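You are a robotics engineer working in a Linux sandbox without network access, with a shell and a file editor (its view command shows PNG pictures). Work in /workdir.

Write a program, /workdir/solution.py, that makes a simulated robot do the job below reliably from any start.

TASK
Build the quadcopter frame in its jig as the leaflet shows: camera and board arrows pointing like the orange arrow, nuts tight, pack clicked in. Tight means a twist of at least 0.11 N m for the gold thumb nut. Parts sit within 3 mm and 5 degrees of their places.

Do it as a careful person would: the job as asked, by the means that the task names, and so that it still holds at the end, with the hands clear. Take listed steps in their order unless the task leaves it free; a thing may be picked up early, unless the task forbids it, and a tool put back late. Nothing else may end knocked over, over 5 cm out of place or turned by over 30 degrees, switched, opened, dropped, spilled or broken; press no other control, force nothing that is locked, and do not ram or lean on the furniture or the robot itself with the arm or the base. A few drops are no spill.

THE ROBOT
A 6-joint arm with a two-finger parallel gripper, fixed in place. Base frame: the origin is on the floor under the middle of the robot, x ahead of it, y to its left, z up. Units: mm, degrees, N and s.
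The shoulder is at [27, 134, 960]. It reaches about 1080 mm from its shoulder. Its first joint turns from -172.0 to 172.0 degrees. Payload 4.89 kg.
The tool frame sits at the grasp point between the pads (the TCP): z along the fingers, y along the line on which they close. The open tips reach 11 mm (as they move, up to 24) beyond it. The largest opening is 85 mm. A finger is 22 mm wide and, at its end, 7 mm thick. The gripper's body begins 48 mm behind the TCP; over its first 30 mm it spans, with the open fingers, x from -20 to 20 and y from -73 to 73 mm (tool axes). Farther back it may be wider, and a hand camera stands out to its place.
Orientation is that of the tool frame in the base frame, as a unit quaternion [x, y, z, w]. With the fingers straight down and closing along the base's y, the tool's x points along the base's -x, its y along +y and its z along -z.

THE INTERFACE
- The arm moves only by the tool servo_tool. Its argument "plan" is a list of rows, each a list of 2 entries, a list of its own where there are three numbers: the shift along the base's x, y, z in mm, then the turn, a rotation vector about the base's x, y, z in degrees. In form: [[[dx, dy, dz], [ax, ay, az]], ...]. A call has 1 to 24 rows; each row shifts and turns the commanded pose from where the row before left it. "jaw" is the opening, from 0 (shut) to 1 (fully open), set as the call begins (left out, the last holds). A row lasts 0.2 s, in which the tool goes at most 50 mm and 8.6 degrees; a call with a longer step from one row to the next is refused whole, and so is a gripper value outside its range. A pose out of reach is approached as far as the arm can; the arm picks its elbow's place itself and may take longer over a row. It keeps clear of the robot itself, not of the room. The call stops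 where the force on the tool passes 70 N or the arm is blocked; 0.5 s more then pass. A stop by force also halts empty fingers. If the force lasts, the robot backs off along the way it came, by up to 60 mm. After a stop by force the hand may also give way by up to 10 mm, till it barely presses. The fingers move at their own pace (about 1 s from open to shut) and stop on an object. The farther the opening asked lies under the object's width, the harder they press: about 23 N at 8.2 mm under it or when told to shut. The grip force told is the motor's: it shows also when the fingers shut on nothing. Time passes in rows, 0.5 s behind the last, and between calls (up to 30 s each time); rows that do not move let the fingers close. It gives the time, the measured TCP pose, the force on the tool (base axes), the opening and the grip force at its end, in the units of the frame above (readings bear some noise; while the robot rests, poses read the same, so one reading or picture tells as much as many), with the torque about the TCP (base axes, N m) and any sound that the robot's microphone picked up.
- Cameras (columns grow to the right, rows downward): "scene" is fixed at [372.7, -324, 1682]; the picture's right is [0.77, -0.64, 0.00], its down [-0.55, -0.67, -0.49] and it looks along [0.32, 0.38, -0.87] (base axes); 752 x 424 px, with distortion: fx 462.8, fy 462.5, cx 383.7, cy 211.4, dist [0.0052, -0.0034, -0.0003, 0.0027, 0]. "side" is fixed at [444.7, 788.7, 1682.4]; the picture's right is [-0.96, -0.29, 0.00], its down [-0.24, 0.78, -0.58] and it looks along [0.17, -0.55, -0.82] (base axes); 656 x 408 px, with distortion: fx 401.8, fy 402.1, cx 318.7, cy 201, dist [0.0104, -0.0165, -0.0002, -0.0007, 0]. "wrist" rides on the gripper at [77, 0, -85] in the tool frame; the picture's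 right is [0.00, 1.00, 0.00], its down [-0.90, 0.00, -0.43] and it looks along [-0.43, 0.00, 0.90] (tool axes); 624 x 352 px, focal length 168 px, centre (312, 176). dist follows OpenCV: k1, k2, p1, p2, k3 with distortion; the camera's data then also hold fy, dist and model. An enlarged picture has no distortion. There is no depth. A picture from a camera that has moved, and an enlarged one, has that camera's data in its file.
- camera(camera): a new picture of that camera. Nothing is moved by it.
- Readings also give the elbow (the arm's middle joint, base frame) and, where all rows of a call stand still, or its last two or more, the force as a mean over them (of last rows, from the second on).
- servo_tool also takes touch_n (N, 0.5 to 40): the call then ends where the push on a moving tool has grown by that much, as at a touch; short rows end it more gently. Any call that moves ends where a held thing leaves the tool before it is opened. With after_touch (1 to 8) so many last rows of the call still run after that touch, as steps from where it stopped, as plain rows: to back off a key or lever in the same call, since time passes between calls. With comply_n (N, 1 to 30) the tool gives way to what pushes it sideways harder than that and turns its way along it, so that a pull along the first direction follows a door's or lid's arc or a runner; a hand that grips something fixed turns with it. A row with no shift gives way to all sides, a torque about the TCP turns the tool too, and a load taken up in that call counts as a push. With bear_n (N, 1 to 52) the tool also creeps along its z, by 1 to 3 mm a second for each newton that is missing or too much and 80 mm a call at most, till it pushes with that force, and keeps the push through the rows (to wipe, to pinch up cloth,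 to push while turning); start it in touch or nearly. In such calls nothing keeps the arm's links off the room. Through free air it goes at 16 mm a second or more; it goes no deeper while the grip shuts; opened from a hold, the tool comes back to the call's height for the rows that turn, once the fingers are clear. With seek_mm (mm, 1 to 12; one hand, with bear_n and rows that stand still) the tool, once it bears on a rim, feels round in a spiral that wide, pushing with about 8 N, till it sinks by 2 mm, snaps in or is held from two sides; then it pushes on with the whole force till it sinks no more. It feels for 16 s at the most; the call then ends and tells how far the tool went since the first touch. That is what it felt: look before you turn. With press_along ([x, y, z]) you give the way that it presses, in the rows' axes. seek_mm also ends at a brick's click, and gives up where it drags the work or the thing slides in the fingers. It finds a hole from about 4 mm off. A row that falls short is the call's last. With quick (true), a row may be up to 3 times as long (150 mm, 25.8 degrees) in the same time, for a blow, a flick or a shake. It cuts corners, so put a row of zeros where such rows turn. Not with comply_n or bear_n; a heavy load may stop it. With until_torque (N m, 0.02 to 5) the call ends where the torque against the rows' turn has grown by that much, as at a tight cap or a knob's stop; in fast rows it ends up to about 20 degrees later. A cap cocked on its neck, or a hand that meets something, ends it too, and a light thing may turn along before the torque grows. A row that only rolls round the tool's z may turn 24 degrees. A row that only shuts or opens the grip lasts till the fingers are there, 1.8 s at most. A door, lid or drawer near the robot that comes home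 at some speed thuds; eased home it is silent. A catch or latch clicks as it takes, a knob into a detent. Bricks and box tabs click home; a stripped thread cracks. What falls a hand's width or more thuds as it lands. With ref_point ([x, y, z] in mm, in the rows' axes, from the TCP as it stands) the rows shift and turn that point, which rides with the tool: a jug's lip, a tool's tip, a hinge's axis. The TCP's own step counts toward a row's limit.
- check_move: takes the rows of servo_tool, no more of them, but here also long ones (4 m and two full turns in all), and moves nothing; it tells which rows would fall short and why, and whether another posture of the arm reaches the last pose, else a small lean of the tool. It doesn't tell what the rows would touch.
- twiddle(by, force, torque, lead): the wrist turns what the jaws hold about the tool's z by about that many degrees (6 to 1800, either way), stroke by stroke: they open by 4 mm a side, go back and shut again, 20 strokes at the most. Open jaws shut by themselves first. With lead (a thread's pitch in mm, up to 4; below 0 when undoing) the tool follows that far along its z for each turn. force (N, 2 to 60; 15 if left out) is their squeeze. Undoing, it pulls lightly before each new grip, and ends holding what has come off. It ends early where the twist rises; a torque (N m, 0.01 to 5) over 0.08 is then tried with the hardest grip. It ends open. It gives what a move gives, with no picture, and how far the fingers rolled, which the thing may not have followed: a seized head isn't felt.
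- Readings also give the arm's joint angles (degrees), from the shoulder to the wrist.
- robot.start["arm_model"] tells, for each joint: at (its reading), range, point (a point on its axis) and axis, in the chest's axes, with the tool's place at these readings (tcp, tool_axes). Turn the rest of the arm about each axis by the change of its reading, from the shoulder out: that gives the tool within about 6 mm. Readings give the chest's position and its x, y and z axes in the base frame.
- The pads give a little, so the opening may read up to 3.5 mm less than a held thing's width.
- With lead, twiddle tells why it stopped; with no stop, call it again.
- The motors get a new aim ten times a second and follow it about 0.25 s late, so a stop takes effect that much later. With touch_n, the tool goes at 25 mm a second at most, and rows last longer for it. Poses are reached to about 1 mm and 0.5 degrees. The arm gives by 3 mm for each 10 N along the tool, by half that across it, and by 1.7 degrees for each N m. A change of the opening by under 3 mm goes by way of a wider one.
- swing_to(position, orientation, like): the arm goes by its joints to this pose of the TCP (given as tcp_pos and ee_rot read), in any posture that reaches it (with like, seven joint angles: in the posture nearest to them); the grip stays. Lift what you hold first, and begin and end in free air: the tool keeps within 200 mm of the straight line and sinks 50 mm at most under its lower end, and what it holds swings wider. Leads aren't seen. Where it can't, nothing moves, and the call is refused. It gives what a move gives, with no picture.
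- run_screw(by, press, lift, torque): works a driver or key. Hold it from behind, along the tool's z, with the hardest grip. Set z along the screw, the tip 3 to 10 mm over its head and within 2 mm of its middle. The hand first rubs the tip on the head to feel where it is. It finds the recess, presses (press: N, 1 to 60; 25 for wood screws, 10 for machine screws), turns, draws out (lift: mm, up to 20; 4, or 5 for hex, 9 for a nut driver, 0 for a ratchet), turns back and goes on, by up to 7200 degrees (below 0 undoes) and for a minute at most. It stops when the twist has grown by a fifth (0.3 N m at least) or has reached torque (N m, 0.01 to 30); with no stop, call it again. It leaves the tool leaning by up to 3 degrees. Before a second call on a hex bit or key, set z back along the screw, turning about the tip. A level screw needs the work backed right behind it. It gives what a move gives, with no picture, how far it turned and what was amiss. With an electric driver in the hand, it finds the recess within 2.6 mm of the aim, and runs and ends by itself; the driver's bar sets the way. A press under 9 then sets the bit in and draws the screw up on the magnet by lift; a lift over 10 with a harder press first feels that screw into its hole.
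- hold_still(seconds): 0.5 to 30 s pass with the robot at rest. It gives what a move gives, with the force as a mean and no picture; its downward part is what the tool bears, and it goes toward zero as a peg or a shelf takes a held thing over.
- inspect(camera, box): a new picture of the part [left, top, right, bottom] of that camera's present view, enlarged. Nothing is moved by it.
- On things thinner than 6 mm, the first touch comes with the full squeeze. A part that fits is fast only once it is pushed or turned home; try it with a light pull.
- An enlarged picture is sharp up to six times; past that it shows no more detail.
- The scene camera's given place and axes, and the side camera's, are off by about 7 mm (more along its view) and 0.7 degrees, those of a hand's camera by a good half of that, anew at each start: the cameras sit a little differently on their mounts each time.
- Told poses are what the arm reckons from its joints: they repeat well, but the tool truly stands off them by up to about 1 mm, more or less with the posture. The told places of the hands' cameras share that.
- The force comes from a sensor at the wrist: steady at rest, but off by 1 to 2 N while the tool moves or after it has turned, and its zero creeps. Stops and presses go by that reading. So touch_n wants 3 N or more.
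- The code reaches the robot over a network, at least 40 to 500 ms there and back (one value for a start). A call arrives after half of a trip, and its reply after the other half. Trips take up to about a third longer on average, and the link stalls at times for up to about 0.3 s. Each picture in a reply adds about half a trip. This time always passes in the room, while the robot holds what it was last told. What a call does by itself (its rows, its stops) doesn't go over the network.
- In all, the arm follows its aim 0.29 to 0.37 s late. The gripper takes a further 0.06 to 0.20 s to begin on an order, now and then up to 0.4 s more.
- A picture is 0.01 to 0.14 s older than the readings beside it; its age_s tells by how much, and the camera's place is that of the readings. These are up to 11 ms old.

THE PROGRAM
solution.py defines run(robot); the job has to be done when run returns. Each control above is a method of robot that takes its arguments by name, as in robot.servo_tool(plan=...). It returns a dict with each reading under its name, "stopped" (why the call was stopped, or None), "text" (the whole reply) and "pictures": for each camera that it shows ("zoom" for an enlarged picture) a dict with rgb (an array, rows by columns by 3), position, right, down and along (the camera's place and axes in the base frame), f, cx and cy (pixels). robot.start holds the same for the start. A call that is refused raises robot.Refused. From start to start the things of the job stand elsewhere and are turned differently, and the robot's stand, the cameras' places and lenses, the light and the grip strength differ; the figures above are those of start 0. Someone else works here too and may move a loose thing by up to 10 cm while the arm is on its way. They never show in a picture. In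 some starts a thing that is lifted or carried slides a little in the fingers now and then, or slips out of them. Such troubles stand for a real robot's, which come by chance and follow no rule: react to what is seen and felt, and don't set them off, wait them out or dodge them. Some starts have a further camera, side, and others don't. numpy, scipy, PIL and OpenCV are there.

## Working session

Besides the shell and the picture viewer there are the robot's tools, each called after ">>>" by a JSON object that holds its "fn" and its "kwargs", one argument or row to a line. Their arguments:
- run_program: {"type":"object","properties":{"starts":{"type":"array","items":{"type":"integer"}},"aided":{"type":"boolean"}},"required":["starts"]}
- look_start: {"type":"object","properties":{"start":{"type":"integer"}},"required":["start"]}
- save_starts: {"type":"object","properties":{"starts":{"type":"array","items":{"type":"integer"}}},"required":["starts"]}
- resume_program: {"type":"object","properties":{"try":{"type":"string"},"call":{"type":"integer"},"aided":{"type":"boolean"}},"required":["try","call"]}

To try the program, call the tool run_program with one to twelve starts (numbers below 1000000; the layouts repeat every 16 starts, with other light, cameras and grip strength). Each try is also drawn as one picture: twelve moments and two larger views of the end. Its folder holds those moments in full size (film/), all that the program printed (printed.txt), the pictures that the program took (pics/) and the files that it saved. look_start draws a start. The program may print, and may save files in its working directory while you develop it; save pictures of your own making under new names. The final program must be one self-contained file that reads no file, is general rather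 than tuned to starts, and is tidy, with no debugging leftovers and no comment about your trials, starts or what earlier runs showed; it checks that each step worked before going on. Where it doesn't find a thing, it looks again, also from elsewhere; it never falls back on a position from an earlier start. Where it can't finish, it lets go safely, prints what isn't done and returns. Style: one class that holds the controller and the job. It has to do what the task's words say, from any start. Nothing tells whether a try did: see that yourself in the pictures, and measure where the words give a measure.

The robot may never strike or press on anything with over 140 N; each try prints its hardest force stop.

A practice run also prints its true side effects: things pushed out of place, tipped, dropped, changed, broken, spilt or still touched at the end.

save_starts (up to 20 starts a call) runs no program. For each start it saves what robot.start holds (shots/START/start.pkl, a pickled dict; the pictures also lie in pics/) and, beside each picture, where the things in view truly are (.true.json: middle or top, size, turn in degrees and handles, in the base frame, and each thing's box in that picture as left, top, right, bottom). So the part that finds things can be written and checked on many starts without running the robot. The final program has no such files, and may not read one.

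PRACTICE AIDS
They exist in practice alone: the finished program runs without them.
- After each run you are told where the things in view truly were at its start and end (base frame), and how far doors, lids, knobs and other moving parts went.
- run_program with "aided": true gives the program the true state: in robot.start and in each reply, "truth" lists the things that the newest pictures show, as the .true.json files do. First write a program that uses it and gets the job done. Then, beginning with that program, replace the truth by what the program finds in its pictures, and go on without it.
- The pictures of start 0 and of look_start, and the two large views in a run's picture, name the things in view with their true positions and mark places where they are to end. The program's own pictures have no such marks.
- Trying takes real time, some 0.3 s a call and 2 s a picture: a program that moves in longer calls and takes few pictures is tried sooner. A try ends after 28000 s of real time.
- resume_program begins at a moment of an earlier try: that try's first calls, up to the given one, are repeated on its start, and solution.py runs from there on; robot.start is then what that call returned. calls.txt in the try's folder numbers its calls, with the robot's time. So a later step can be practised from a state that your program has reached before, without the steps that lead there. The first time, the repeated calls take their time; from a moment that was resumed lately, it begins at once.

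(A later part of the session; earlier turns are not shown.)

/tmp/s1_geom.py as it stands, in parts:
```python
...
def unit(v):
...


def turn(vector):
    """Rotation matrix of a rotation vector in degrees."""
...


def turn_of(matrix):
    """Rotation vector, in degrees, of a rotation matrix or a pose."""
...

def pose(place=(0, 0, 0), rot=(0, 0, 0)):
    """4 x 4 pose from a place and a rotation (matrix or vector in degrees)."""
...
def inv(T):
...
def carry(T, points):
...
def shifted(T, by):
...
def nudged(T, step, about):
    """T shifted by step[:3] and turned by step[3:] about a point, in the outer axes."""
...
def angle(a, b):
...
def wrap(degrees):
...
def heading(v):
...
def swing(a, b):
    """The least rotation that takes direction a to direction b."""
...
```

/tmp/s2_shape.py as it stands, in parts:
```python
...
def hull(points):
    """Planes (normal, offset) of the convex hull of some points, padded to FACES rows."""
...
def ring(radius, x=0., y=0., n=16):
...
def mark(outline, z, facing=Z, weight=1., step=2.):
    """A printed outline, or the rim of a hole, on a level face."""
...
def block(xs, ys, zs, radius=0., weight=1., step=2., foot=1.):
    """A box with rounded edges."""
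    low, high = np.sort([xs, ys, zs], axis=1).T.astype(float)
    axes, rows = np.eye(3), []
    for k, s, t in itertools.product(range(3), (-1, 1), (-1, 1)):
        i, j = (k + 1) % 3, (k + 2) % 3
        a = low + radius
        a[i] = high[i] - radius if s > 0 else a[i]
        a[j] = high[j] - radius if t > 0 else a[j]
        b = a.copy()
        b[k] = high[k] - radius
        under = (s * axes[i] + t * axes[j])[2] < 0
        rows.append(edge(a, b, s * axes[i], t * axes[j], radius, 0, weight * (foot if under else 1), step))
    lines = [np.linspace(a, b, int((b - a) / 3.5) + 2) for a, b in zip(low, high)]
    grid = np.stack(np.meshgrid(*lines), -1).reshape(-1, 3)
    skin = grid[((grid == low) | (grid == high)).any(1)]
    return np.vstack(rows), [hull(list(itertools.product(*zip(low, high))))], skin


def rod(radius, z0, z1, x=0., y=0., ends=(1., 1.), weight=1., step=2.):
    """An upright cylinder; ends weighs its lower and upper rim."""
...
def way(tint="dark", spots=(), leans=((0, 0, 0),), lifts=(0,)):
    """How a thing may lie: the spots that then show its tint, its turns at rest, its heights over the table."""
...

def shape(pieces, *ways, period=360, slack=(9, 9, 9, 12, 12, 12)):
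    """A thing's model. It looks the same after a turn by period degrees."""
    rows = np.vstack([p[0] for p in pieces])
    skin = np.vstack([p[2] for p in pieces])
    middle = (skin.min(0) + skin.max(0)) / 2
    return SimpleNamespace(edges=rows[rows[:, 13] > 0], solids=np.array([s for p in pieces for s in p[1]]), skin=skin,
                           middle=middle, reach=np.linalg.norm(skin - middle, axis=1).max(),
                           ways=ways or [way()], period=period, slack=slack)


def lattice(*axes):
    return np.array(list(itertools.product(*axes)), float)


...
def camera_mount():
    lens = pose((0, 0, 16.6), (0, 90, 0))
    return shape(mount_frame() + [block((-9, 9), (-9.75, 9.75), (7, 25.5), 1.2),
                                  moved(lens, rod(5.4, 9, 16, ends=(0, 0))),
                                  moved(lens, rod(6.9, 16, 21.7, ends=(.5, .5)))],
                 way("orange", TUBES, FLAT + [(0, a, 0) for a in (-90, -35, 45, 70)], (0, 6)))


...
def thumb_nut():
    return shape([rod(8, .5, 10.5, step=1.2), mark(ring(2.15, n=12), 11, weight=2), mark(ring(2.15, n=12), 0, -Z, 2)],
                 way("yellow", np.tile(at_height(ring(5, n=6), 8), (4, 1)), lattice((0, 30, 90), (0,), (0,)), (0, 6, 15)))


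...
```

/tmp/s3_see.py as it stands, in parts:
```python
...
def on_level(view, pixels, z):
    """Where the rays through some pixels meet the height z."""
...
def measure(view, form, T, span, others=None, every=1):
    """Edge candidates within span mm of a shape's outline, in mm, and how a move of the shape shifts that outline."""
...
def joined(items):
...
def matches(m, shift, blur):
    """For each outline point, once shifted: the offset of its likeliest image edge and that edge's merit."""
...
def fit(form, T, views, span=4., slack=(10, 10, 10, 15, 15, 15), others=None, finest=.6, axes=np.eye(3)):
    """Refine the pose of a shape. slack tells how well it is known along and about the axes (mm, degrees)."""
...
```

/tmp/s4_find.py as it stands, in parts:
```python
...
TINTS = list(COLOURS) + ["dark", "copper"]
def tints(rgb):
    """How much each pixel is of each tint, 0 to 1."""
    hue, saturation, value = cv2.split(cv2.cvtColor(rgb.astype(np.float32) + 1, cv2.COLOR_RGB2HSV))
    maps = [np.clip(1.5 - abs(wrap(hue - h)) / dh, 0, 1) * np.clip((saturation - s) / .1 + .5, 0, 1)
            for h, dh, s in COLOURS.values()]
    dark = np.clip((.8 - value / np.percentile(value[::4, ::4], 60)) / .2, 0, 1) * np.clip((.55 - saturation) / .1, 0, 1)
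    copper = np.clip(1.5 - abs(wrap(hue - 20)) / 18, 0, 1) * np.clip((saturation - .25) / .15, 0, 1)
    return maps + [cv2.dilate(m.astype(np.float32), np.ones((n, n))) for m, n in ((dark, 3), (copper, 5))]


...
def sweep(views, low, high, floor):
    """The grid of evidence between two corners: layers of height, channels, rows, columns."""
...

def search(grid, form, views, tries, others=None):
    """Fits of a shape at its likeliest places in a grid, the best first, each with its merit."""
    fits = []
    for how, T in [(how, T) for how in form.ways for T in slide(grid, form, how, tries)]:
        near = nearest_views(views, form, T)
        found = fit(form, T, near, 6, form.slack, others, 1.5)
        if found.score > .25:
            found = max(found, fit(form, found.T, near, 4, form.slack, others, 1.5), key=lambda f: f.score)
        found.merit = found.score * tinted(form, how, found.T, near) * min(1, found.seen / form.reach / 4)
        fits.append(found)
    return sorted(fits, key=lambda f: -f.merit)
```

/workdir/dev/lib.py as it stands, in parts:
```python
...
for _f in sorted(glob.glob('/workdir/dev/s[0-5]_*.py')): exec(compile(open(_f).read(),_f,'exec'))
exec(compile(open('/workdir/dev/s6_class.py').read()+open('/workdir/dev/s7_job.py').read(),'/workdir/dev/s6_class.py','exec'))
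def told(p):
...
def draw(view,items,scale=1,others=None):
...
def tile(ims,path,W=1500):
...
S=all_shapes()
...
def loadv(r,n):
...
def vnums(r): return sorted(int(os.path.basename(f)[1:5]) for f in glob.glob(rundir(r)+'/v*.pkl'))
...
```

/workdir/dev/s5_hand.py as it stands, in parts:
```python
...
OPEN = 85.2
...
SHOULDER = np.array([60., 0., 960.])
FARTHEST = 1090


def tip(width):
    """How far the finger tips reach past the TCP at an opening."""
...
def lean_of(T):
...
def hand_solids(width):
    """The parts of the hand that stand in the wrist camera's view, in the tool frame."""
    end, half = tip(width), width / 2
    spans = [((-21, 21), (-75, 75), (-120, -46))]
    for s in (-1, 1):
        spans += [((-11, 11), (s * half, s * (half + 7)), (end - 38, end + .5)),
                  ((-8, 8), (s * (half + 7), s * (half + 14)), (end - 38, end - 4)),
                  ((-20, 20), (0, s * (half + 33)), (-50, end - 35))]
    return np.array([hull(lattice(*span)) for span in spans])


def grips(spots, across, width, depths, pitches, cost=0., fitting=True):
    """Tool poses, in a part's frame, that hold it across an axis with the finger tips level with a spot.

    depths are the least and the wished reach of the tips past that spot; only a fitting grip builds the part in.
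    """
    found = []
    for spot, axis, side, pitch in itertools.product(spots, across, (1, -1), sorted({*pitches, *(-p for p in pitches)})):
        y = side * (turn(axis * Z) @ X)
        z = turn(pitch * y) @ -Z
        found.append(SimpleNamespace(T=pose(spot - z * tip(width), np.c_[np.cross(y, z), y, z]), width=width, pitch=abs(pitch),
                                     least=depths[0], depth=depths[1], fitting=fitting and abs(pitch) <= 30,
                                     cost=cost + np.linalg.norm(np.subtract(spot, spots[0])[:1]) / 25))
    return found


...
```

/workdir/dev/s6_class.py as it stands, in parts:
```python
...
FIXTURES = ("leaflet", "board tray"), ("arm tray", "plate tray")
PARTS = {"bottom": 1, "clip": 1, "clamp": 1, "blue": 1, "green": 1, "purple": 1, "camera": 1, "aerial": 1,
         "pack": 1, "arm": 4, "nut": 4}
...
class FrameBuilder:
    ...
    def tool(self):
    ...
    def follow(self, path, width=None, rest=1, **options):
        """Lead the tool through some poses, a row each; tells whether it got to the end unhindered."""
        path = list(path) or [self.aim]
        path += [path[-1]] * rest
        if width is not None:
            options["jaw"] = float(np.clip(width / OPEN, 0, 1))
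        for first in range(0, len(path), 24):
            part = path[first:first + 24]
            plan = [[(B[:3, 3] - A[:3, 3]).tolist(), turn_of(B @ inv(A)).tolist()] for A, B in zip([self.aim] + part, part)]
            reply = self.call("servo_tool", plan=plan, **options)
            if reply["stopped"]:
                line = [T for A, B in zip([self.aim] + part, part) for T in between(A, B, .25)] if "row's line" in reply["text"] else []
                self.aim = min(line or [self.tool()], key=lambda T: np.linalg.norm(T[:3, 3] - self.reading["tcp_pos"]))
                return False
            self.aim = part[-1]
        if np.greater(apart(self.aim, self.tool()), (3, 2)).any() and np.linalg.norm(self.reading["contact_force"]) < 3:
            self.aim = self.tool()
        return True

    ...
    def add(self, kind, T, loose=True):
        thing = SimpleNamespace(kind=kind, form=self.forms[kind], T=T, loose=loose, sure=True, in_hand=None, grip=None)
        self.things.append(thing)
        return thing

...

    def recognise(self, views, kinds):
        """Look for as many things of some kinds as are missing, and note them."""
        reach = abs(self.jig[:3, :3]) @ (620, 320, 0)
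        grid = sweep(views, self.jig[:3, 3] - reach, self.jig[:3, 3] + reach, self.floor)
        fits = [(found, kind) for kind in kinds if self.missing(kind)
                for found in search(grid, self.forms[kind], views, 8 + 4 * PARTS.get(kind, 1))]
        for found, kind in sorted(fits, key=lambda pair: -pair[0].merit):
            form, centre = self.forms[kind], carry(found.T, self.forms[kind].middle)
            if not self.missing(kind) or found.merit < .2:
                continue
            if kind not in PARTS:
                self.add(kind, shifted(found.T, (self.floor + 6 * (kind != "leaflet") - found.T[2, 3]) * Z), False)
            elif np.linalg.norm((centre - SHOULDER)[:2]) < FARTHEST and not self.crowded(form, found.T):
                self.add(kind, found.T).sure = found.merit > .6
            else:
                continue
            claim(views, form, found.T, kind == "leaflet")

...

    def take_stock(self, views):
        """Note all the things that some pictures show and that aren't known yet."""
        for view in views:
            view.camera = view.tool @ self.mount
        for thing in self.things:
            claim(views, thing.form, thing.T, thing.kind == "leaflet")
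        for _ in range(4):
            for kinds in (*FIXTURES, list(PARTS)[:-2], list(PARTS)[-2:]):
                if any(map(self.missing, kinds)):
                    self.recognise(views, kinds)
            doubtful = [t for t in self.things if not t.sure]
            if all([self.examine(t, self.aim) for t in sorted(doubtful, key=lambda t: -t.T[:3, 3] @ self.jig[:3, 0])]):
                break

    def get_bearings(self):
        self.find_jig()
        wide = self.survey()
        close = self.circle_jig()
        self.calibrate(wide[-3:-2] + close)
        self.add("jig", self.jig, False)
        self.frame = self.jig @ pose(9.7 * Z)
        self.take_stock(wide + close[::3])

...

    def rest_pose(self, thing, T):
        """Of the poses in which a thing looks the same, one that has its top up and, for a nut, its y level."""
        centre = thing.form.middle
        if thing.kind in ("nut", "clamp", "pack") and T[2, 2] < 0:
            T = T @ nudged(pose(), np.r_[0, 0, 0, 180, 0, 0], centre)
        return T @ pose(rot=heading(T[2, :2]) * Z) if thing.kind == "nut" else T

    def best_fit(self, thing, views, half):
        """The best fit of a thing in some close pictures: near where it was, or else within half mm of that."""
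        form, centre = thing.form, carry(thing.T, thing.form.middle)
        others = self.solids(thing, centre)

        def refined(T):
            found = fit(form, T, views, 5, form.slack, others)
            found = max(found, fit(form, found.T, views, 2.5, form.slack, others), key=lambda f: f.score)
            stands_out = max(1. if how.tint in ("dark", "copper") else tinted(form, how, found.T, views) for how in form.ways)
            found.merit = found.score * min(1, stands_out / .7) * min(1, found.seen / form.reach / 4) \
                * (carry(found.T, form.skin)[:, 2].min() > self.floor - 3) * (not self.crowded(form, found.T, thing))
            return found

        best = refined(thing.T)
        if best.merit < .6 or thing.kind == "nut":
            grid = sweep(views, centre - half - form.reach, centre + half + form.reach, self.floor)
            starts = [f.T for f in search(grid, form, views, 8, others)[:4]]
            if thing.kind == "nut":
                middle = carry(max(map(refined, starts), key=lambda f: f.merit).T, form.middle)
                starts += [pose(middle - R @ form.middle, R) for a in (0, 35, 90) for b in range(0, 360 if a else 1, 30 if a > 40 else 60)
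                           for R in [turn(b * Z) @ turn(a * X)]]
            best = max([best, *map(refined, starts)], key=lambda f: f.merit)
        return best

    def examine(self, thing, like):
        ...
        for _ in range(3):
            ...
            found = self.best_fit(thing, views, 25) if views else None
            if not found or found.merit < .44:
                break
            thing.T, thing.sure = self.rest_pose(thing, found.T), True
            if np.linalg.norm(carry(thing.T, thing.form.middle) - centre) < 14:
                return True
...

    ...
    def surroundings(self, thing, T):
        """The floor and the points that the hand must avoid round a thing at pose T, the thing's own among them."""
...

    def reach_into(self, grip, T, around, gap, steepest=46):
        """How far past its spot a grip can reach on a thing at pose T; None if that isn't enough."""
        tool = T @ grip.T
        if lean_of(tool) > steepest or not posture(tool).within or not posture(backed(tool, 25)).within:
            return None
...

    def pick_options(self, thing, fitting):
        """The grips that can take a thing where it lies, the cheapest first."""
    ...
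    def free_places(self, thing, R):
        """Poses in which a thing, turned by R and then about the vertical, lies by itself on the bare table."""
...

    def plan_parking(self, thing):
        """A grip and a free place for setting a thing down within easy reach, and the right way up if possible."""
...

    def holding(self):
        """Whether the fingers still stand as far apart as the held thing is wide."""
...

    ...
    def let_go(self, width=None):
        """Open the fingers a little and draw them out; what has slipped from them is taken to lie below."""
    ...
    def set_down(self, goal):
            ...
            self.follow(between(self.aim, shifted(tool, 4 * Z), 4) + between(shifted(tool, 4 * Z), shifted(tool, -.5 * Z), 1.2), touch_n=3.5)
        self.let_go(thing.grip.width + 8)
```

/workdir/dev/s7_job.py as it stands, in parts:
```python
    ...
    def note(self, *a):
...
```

View /tmp/a.png

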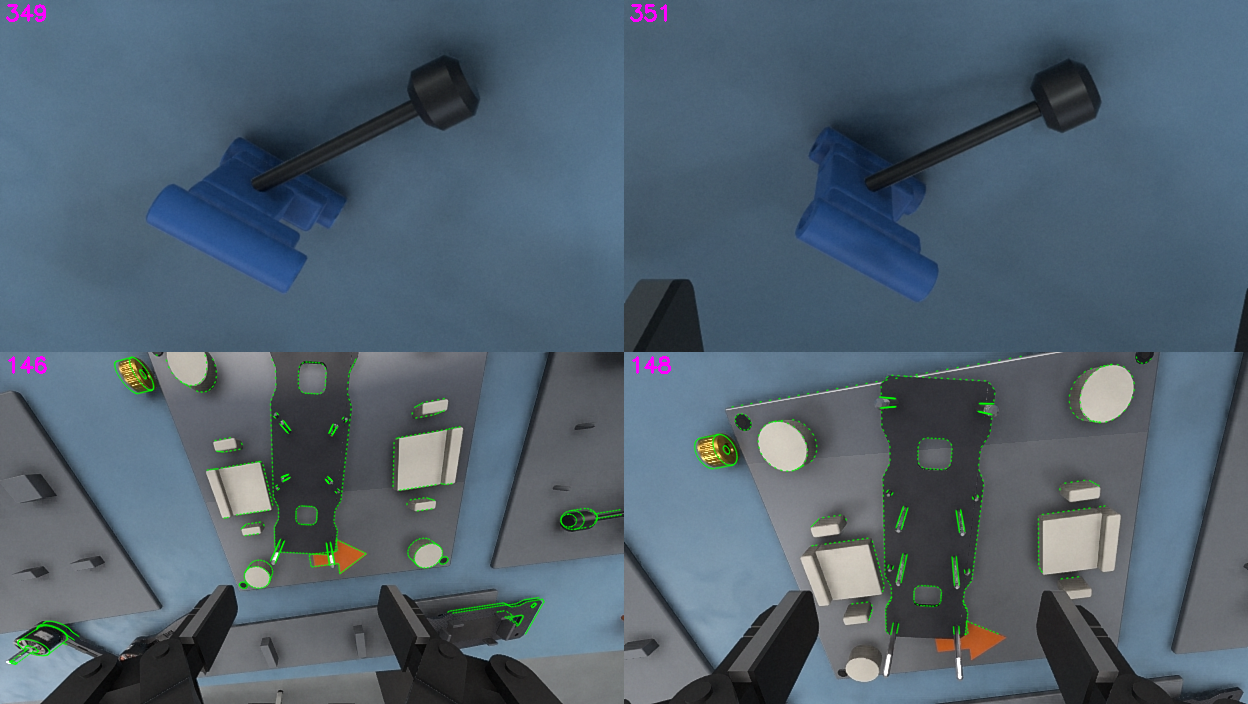

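```bash
cd /workdir/dev; cat > ed.py <<'EOF'
class Ed:
    def __init__(s,f): s.f='/workdir/dev/'+f; s.s=open(s.f).read()
    def rep(s,a,b):
        assert s.s.count(a)==1,(s.s.count(a),a); s.s=s.s.replace(a,b); return s
    def cut(s,a,b,new):
        i=s.s.index(a); j=s.s.index(b,i) if b else len(s.s); s.s=s.s[:i]+new+s.s[j:]; return s
    def save(s): open(s.f,'w').write(s.s)
EOF
python - <<'EOF'
from ed import Ed
e=Ed('s2_shape.py')
e.rep("return np.vstack(rows), [hull(list(itertools.product(*zip(low, high))))], skin","return np.vstack(rows), [hull(lattice(*zip(low + .3 * radius, high - .3 * radius)))], skin")
e.save()
EOF
cat > q.py <<'EOF'
exec(open('/workdir/dev/lib.py').read())
# pack: fit in close views, residuals per edge; nut countersink evidence
r='017_start0';ims=[]
N=vnums(r)
for r,ns in (('017_start0',(577,579)),('017_start14',(590,592))):
    V=[loadv(r,n) for n in ns];T=[T for k,T in V[0].d['things'] if k=='pack'][0]
    f=fit(S['pack'],T,V,5);f=fit(S['pack'],f.T,V,2.5);print(f.score,carry(f.T,S['pack'].middle),turn_of(f.T))
    ims+=[draw(v,[(S['pack'],f.T)]) for v in V]
for r,n in (('017_start0',587),('017_start14',604)):
    v=loadv(r,n);T=v.tool@v.d['held'][1];f=fit(S['pack'],T,[v],3,(1.5,1,.7,1.5,3,2),axes=v.tool[:3,:3]);print(f.score,(inv(v.tool)@f.T)[:3,3],turn_of(inv(v.tool)@f.T));ims.append(draw(v,[(S['pack'],f.T)]))
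tile(ims,'/tmp/a.png',1300)
r='017_start14'
for ns in ((401,403),(413,415),(434,436),(457,459),(490,492),(494,496)):
    V=[loadv(r,n) for n in ns];c=on_level(V[1],V[1].size/2,746)
    T=min([T for k,T in V[0].d['things'] if k=='nut'],key=lambda T:np.linalg.norm(T[:3,3]-c))
    T=pose(carry(T,S['nut'].middle)-5.5*Z);T=fit(S['nut'],T,V,3).T
    out=[]
    for rad in (2.0,2.15,2.3,2.5,2.7,2.8,2.9,3.,3.1,3.3):
        fm=shape([mark(ring(rad,n=24),11),rod(1,0,1,weight=0)]);m=joined([measure(v,fm,T,1) for v in V]);out.append(matches(m,0*m.weight,.1)[1].mean())
    print(ns,T[:3,3],np.array(out))
EOF
python q.py
```

```text
0.8035686296699581 [ 551.45 -203.35  754.58] [  0.42  -0.68 131.78]
0.8366215054159925 [ 736.14 -196.25  762.36] [-10.3   11.12  91.77]
0.8243061649954613 [-0.57 -0.3  32.4 ] [179.96  -0.36   3.61]
0.6716669964304667 [-1.05  0.1  32.1 ] [180.     0.41   0.4 ]
(401, 403) [ 858.68 -330.58  745.32] [0.25 0.5  0.72 0.55 0.16 0.06 0.04 0.03 0.03 0.04]
(413, 415) [ 583.68 -502.76  739.59] [0.31 0.69 0.76 0.35 0.08 0.05 0.06 0.08 0.1  0.1 ]
(434, 436) [877.96 -98.62 739.21] [0.23 0.59 0.83 0.51 0.1  0.04 0.04 0.04 0.04 0.05]
(457, 459) [ 550.35 -397.67  739.42] [0.33 0.7  0.74 0.32 0.07 0.04 0.04 0.06 0.08 0.06]
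(490, 492) [ 885.09 -330.05  739.58] [0.31 0.41 0.39 0.25 0.23 0.34 0.44 0.58 0.63 0.39]
(494, 496) [ 885.16 -329.99  739.19] [0.31 0.34 0.32 0.2  0.26 0.4  0.54 0.62 0.62 0.39]
```

View /tmp/a.png

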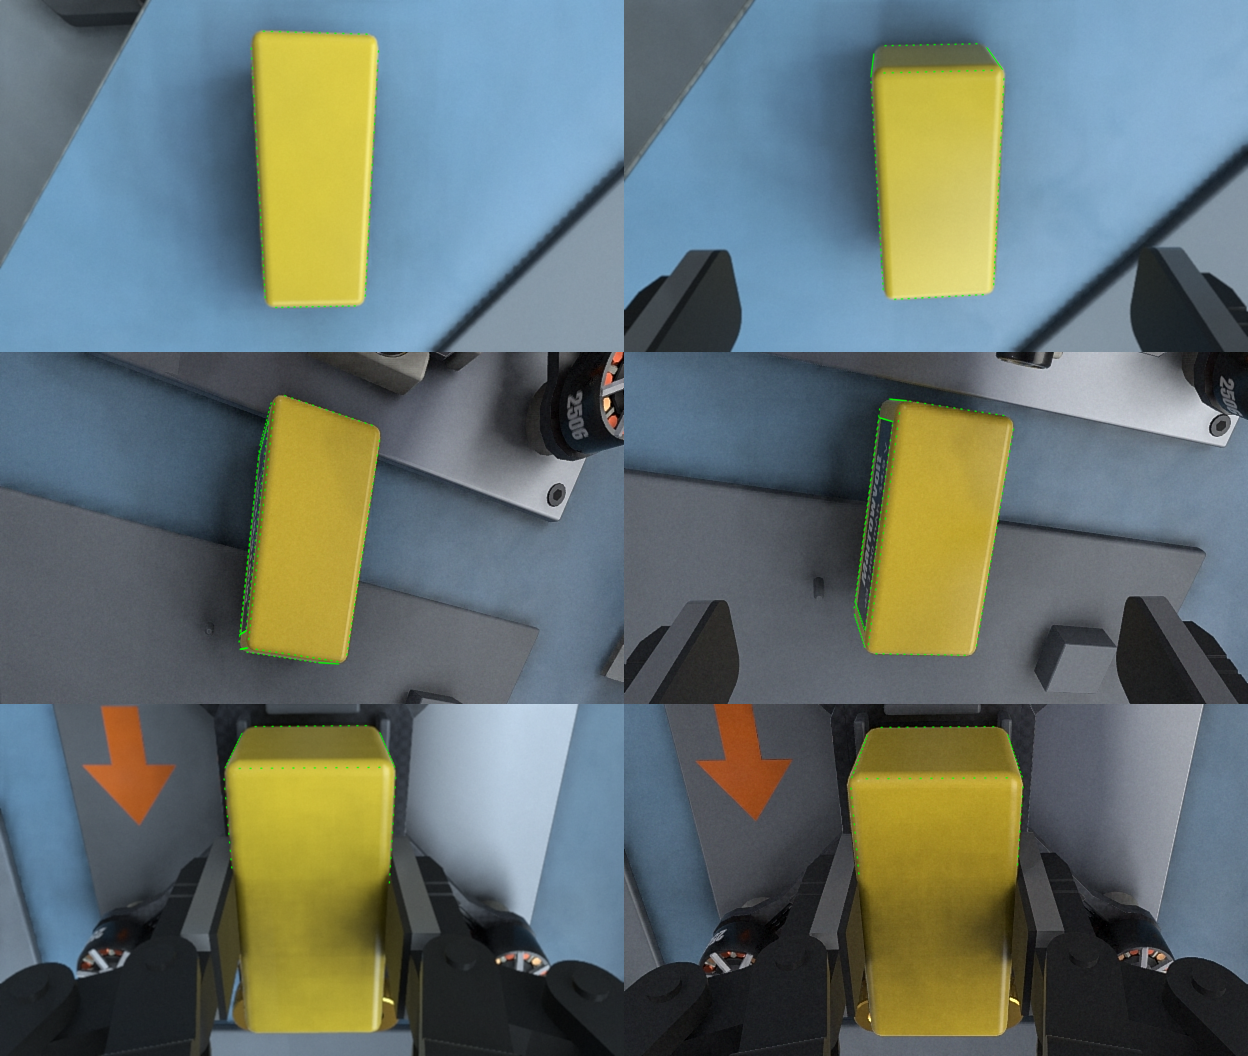

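```bash
cd /workdir/dev; grep -h "in place" ../runs/017_start{14,2}/log.txt | sed 's/.*<fit \([0-9.]*\).*seen\([0-9]*\).*> /\1 \2 /' | tr '\n' ';' | cut -c1-1500; python - <<'EOF'
from ed import Ed
e=Ed('s2_shape.py')
e.cut('def shape(pieces','def lattice','''def rests(skin):
    """The directions, in a body's own frame, that may point up when it lies on a flat face."""
    k = np.arange(1500) + .5
    z = 1 - k / 750
    ups = np.r_[np.eye(3), -np.eye(3), np.c_[np.sqrt(1 - z * z)[:, None] * np.c_[np.cos(2.4 * k), np.sin(2.4 * k)], z]]
    heights = ((skin.mean(0) - skin[ConvexHull(skin).vertices]) @ ups.T).max(0)
    return ups[heights <= np.where(ups @ ups.T > .975, heights, np.inf).min(1)]


def shape(pieces, *ways, period=360, slack=(9, 9, 9, 12, 12, 12), sinks=()):
    """A thing's model. It looks the same after a turn by period degrees; sinks are the rims of its countersinks."""
    rows = np.vstack([p[0] for p in pieces])
    skin = np.vstack([p[2] for p in pieces])
    middle = (skin.min(0) + skin.max(0)) / 2
    form = SimpleNamespace(edges=rows[rows[:, 13] > 0], solids=np.array([s for p in pieces for s in p[1]]), skin=skin,
                           middle=middle, reach=np.linalg.norm(skin - middle, axis=1).max(), rests=rests(skin),
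                           ways=list(ways) or [way()], period=period, slack=slack, underside=None)
    form.toppled = way(form.ways[-1].tint, form.ways[-1].spots, [turn_of(swing(up, Z)) for up in form.rests], (0, 6))
    if sinks:
        rims = np.vstack([mark(rim, 0, -Z)[0] for rim in sinks])
        form.underside = SimpleNamespace(edges=rims, solids=form.solids, middle=middle)
    return form


''')
e.rep("mark(ring(2.15, n=12), 11, weight=2), mark(ring(2.15, n=12), 0, -Z, 2)]","mark(ring(2.25, n=12), 11, weight=2), mark(ring(2.25, n=12), 0, -Z, 2)]")
e.rep("lattice((0, 30, 90), (0,), (0,)), (0, 6, 15)))","lattice((0, 30, 90), (0,), (0,)), (0, 6, 15)),\n                 sinks=[ring(3.05, n=24)])")
e.rep("FLAT + [(0, a, 0) for a in (-90, -35, 45, 70)], (0, 6)))","FLAT + [(0, a, 0) for a in (-90, -35, 45, 70)], (0, 6)))")
e.save()
e=Ed('s3_see.py')
e.s=e.s.rstrip('\n')+'''


def sunk(form, T, views):
    """How strongly some views speak for (above 0) or against the countersinks being on the underside at pose T."""
    facing = [v for v in views if unit(v.camera[:3, 3] - T[:3, 3]) @ T[:3, 2] < -.3]
    found = [m for m in (measure(v, form.underside, T, 1) for v in facing) if m]
    return sum((matches(m, 0 * m.weight, .1)[1] - .28) @ m.weight for m in found)

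'''
e.save()
e=Ed('s4_find.py')
e.rep('def search(grid, form, views, tries, others=None):','def search(grid, form, views, tries, others=None, toppled=False):')
e.rep('for how in form.ways for T in slide','for how in form.ways + [form.toppled] * toppled for T in slide')
e.rep('''    dark = np.clip((.8 - value''','''    glare = np.clip(1.5 - abs(hue - 57) / 7, 0, 1) * np.clip((saturation - .12) / .1, 0, 1) * (value > 215)
    maps[TINTS.index("yellow")] = np.maximum(maps[TINTS.index("yellow")], glare)
    dark = np.clip((.8 - value''')
e.save()
e=Ed('s5_hand.py')
e.rep("((-20, 20), (0, s * (half + 33)), (-50, end - 35))]","((-20, 20), (s * (half - 2), s * (half + 33)), (-50, end - 35))]")
e.cut('def grips(spots','','''def grips(spots, axes, width, depths, pitches, cost=0., fitting=True):
    """Tool poses, in a part's frame, that hold it across an axis with the finger tips level with a spot.

    depths are the least and the wished reach of the tips past that spot; only a fitting grip builds the part in.
    """
    found = []
    for spot, axis, side, pitch in itertools.product(spots, axes, (1, -1), sorted({wrap(s * p) for p in pitches for s in (1, -1)})):
        y = side * axis
        z = turn(pitch * y) @ (-X if axis[2] else -Z)
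        found.append(SimpleNamespace(T=pose(spot - z * tip(width), np.c_[np.cross(y, z), y, z]), width=width, pitch=abs(pitch),
                                     least=depths[0], depth=depths[1], fitting=fitting and abs(pitch) <= 30,
                                     cost=cost + abs(spot[0] - spots[0][0]) / 25))
    return found


def all_grips():
    slight, any_pitch = (0, 12, 24), range(0, 181, 15)
    level = [turn(a * Z) @ X for a in range(0, 180, 15)]
    plate = grips([(x, 0, 1.5) for x in (0, -10, 10, -20, 20)], [Y], 56, (.3, 5), slight, .5)
    flat_board = grips([(0, 0, 4)], [X, Y], 40, (1, 3.5), slight)
    mount = (grips([(0, 0, 21)], [Y], 52.2, (-2, 8), any_pitch)
             + grips([(0, y, 17) for y in (-23, 23)], [X], 10.2, (0, 8), any_pitch, 2, False)
             + grips([(0, y, 16.7) for y in (-21, 21)], [Z], 32.5, (0, 6), any_pitch, 2, False))
    nut = grips([(0, 0, 5.5)], level, 16, (-1.5, 4.3), any_pitch)
    for grip in nut:
        grip.fitting = grip.pitch == 0
    return {"bottom": plate + grips([(x, 0, 20) for x in (15.25, -15.25)], [Y], 33.5, (0, 9), (0, 15, 30), 1.2)[:10]
            + grips([(-15.25, 0, 20)], [Y], 33.5, (0, 9), (0, 15, 30), 1.2)
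            + grips([(0, -15.25, 20), (0, 15.25, 20)], [X], 33.5, (0, 9), (0, 15, 30), 1.4),
            "clip": plate + grips([(0, 0, 10)], [X], 78.8, (0, 6), slight, 1)
            + [g for x in (-28, 28) for g in grips([(x, 0, 8)], [Y], 40.6, (0, 4), slight, 1.6)],
            "blue": flat_board, "green": flat_board, "purple": flat_board, "camera": mount, "aerial": mount, "nut": nut,
            "clamp": grips([(0, 0, 1.5)], [Y], 54, (.3, 4), slight) + grips([(0, 0, 1.5)], [X], 64, (.3, 4), slight, .3),
            "arm": grips([(x, 0, 2.5) for x in (44, 37, 52, 60)], [Y], 15.6, (.3, 2.5), slight)
            + grips([(110, 0, 15)], level[::2], 28.6, (-1, 6), any_pitch, 1, False)
            + grips([(55, 0, 2.5)], [Z], 5, (0, 5), any_pitch, 2, False),
            "pack": grips([(0, 0, 18)], [Y], 34, (0, 9), any_pitch) + grips([(0, 0, 15)], [X], 72, (-4, 6), any_pitch, 1, False)
            + grips([(0, 0, 15)], [Z], 30, (-4, 6), any_pitch, 1, False)}

''')
e.rep('''plate + grips([(x, 0, 20) for x in (15.25, -15.25)], [Y], 33.5, (0, 9), (0, 15, 30), 1.2)[:10]
            + grips([(-15.25, 0, 20)], [Y], 33.5, (0, 9), (0, 15, 30), 1.2)
            + grips([(0, -15.25, 20), (0, 15.25, 20)], [X], 33.5, (0, 9), (0, 15, 30), 1.4),''','''plate + [g for s in (-15.25, 15.25) for spot, axis in (((s, 0, 20), Y), ((0, s, 20), X))
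                               for g in grips([spot], [axis], 33.5, (0, 9), (0, 15, 30), 1.2)],''')
e.save()

e=Ed('s6_class.py')
e.rep('''                self.aim = min(line or [self.tool()], key=lambda T: np.linalg.norm(T[:3, 3] - self.reading["tcp_pos"]))
                return False
            self.aim = part[-1]
''','''                self.aim = min(line or [self.tool()], key=lambda T: np.linalg.norm(T[:3, 3] - self.reading["tcp_pos"]))
                return False
            self.aim = part[-1]
''')
e.rep("sure=True, in_hand=None","sure=True, parked=False, in_hand=None")
e.rep('''    def recognise(self, views, kinds):''','''    def recognise(self, views, kinds, toppled):''')
e.rep("views, 8 + 4 * PARTS.get(kind, 1))]","views, 8 + 4 * PARTS.get(kind, 1), None, toppled and kind in PARTS)]")
e.rep('''        for _ in range(4):
            for kinds in (*FIXTURES, list(PARTS)[:-2], list(PARTS)[-2:]):
                if any(map(self.missing, kinds)):
                    self.recognise(views, kinds)
''','''        for attempt in range(4):
            for kinds in (*FIXTURES, list(PARTS)[:-2], list(PARTS)[-2:]):
                if any(map(self.missing, kinds)):
                    self.recognise(views, kinds, toppled or attempt > 0)
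''')
e.rep("def take_stock(self, views):","def take_stock(self, views, toppled=True):")
e.rep("self.take_stock(wide + close[::3])","self.take_stock(wide + close[::3], False)")
e.cut('    def rest_pose(self','    def best_fit','''    def rest_pose(self, thing, T, views):
        """Of the poses in which a thing looks alike, the one with its countersinks right, or else its top up."""
        form = thing.form
        over = nudged(T, np.r_[0, 0, 0, 180 * T[:3, 0]], carry(T, form.middle))
        if form.underside:
            vote = sunk(form, T, views) - sunk(form, over, views)
            self.note("vote", vote, T[2, 2])
            T = over if vote + np.sign(T[:3, 2] @ thing.T[:3, 2]) < 0 else T
        elif thing.kind in ("clamp", "pack", "camera") and T[2, 2] < -.5:
            T = over
        return T @ pose(rot=heading(T[2, :2]) * Z) if thing.kind == "nut" else T

''')
e.rep("search(grid, form, views, 8, others)[:4]]","search(grid, form, views, 8, others, best.merit < .45)[:4]]")
e.rep("found.merit < .44:","found.merit < .38:")
e.rep("self.rest_pose(thing, found.T), True","self.rest_pose(thing, found.T, views), True")
e.cut('    def plan_parking(self','    def holding','''    def attitudes(self, thing):
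        """The turns in which a thing might be set down, the most helpful first, each with how far it then topples."""
        up, upright = thing.T[2, :3], turn(33 * Y) @ Z if thing.kind == "aerial" else Z
        others = sorted((rest for rest in thing.form.rests if angle(rest, up) > 35 < angle(rest, upright)),
                        key=lambda rest: angle(rest, upright) + angle(rest, up) / 4)
        nearer = [rest for rest in others if angle(rest, upright) < angle(up, upright) - 20]
        worse = [rest for rest in others if angle(up, upright) > 60 and angle(rest, upright) < 120]
        for rest in [upright] + nearer + [up] * (not thing.parked) + worse + [up]:
            for topple in [a for a in (0, 12, 22, 32) if a <= angle(rest, up)]:
                yield swing(turn(unit(np.cross(rest, up)) * topple) @ rest, Z), topple

    def plan_parking(self, thing):
        """A grip and a free place for setting a thing down within easy reach, and the right way up if possible."""
        options = self.pick_options(thing, False)
        for R, topple in self.attitudes(thing):
            usable = [o for o in options if angle(R @ o.grip.T[:3, 2], -Z) < STEEPEST]
            places, best = self.free_places(thing, R)[:32] if usable else [], None
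            arounds = [self.surroundings(thing, T) for T in places]
            for option in usable:
                grip = option.grip
                cost = option.cost + (angle(R @ grip.T[:3, 2], -Z) / 35) ** 2
                if best and cost > best.cost:
                    continue
                for rank, (T, around) in enumerate(zip(places, arounds)):
                    depth = self.reach_into(grip, shifted(T, Z), around, 4)
                    if depth is not None:
                        cost += rank / 20 + 2 * max(0, option.depth - depth) / (grip.depth - grip.least)
                        if not best or cost < best.cost:
                            best = SimpleNamespace(grip=grip, depth=min(depth, option.depth), gap=option.gap, cost=cost, goal=T)
                        break
            if best:
                return best
        return None

''')
e.rep("def reach_into(self, grip, T, around, gap, steepest=46):","def reach_into(self, grip, T, around, gap):").rep("lean_of(tool) > steepest","lean_of(tool) > STEEPEST")
e.rep('''        self.let_go(thing.grip.width + 8)
''','''        self.let_go(min(OPEN, thing.grip.width + 8))
        thing.parked = True
''')
e.save()
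Ed('s5_hand.py').rep("FARTHEST = 1090\n","FARTHEST = 1090\nSTEEPEST = 47\n").save()
EOF
cat > q.py <<'EOF'
exec(open('/workdir/dev/lib.py').read())
for k in PARTS: print(k,len(S[k].rests),S[k].rests.round(1).tolist()[:14])
V=[loadv('017_start2',n) for n in (349,351)];f=S['aerial'];c=np.array([923,-355,757.])
F=search(sweep(V,c-70,c+70,740),f,V,8,None,True);r=fit(f,F[0].T,V,2.5);print(F[0].merit,r.score,r.T[2,:3],carry(r.T,f.middle))
for z,fa in((0.5,-Z),(32.9,Z)):
  out=[]
  for rad in np.arange(2,4,.15):
    fm=SimpleNamespace(edges=np.vstack([mark(ring(rad,0,y,24),z,fa)[0] for y in(-21,21)]),solids=f.solids,middle=f.middle);ms=[m for m in (measure(v,fm,r.T,1) for v in V) if m]
    out.append(matches(joined(ms),0*joined(ms).weight,.1)[1].mean() if ms else -1)
  print(z,np.array(out))
EOF
python q.py
```

```text
0.70 426 [[-0.09 -0.41 -1.09] [ 0.3  0.3 -0. ]];0.57 171 [[-0.11  0.12  1.11] [0.1 0.1 0.2]];0.64 165 [[-0.64 -0.35  0.67] [-0.2  0.  -0.2]];0.54 171 [[-0.7   0.42  0.98] [ 0.1  0.5 -0.2]];0.50 170 [[-0.39 -0.1   1.34] [-0.2  0.5 -0.1]];0.76 394 [[-0.15  0.17  0.1 ] [-0.2  0.2  0. ]];0.82 438 [[-0.27 -0.13 -0.51] [-0.1 -0.1 -0.4]];0.81 451 [[-0.55  0.24 -0.52] [-0.   0.1 -0.2]];0.85 479 [[ 0.49 -0.24 -0.37] [0.1 0.  0.1]];0.68 356 [[-0.11  0.01 -0.09] [ 0.1 -0.8  0.1]];0.67 307 [[ 0.48  0.67 -0.96] [0.  0.1 0. ]];0.55 621 [[-0.4  -0.12 -0.82] [ 0.4 -0.2  0.2]];0.73 82 [[ 0.71 -0.15 -1.  ] [ 0.2 -0.8 -0. ]];0.73 98 [[ 0.3  -0.12 -1.03] [ 0.  -0.3 -0. ]];0.72 103 [[-0.05 -0.72 -0.91] [ 0.  0. -0.]];0.75 82 [[ 0.12 -0.52 -0.7 ] [-0.5  0.1  0. ]];0.00 0 [[0. 0. 0.] [0. 0. 0.]];0.64 437 [[ 0.54 -0.38 -0.72] [-0.2 -0.6  0. ]];0.64 163 [[0.02 0.65 0.86] [ 0.2 -0.1 -0.4]];0.62 164 [[-0.41 -0.18  1.36] [0.  0.4 0.1]];0.58 162 [[-0.57  0.22  1.55] [0.2 0.5 0.1]];0.42 170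 [[-0.48  0.03  1.59] [ 0.1  0.4 -0. ]];0.69 359 [[-0.48 -0.14  0.1 ] [ 0.   0.2 -0.1]];0.80 440 [[-0.19  0.34 -0.36] [ 0.  -0.3  0.1]];0.79 450 [[ 0.09  0.55 -0.24] [ 0.1 -0.2 -0. ]];0.83 477 [[-0.28  0.17 -0.19] [ 0.2  0.1 -0.1]];
bottom 8 [[0.0, 0.0, 1.0], [-0.0, -1.0, -0.0], [-0.0, -0.0, -1.0], [-0.0, 0.9, 0.5], [0.0, 1.0, -0.1], [1.0, 0.0, -0.2], [-1.0, -0.0, -0.3], [-0.0, -0.5, -0.9]]
clip 5 [[0.0, 1.0, 0.0], [0.0, 0.0, 1.0], [-0.0, -1.0, -0.0], [-0.0, -0.0, -1.0], [-0.0, 0.9, 0.5]]
clamp 5 [[0.0, 1.0, 0.0], [0.0, 0.0, 1.0], [-1.0, -0.0, -0.0], [-0.0, -1.0, -0.0], [-0.0, -0.0, -1.0]]
blue 4 [[0.0, 0.0, 1.0], [-1.0, -0.0, -0.0], [-0.0, -1.0, -0.0], [-0.0, -0.0, -1.0]]
green 4 [[0.0, 0.0, 1.0], [-1.0, -0.0, -0.0], [-0.0, -1.0, -0.0], [-0.0, -0.0, -1.0]]
purple 4 [[0.0, 0.0, 1.0], [-1.0, -0.0, -0.0], [-0.0, -1.0, -0.0], [-0.0, -0.0, -1.0]]
camera 10 [[1.0, 0.0, 0.0], [0.0, 1.0, 0.0], [0.0, 0.0, 1.0], [-1.0, -0.0, -0.0], [-0.0, -0.0, -1.0], [-0.5, 0.0, 0.8], [-0.7, 0.7, 0.0], [-0.7, -0.7, -0.1], [-0.4, -0.0, -0.9], [0.4, -0.0, -0.9]]
aerial 6 [[-1.0, -0.0, -0.0], [0.6, -0.0, 0.8], [0.6, -0.7, 0.4], [0.4, -0.9, 0.1], [0.3, 0.9, -0.0], [-0.3, 0.0, -0.9]]
pack 6 [[1.0, 0.0, 0.0], [0.0, 1.0, 0.0], [0.0, 0.0, 1.0], [-1.0, -0.0, -0.0], [-0.0, -1.0, -0.0], [-0.0, -0.0, -1.0]]
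arm 4 [[0.0, 0.0, 1.0], [0.1, -0.9, 0.4], [0.1, 1.0, -0.1], [0.1, -1.0, -0.2]]
nut 17 [[0.0, 1.0, 0.0], [0.0, 0.0, 1.0], [-0.0, -0.0, -1.0], [-1.0, 0.2, 0.0], [0.6, -0.8, 0.0], [0.6, 0.8, 0.0], [-1.0, -0.2, 0.0], [0.8, -0.6, 0.0], [-0.2, 1.0, 0.0], [-0.5, -0.9, -0.0], [0.9, 0.3, -0.0], [-0.9, -0.5, -0.0], [1.0, -0.2, -0.0], [-0.6, 0.8, -0.0]]
0.5666966110290974 0.5697579953713076 [ 0.29 -0.96 -0.  ] [ 922.94 -354.9   758.23]
0.5 [0.18 0.2  0.23 0.27 0.31 0.34 0.36 0.35 0.33 0.32 0.34 0.36 0.37 0.39]
32.9 [0.72 0.71 0.71 0.71 0.71 0.72 0.72 0.73 0.74 0.73 0.73 0.73 0.72 0.72]
```

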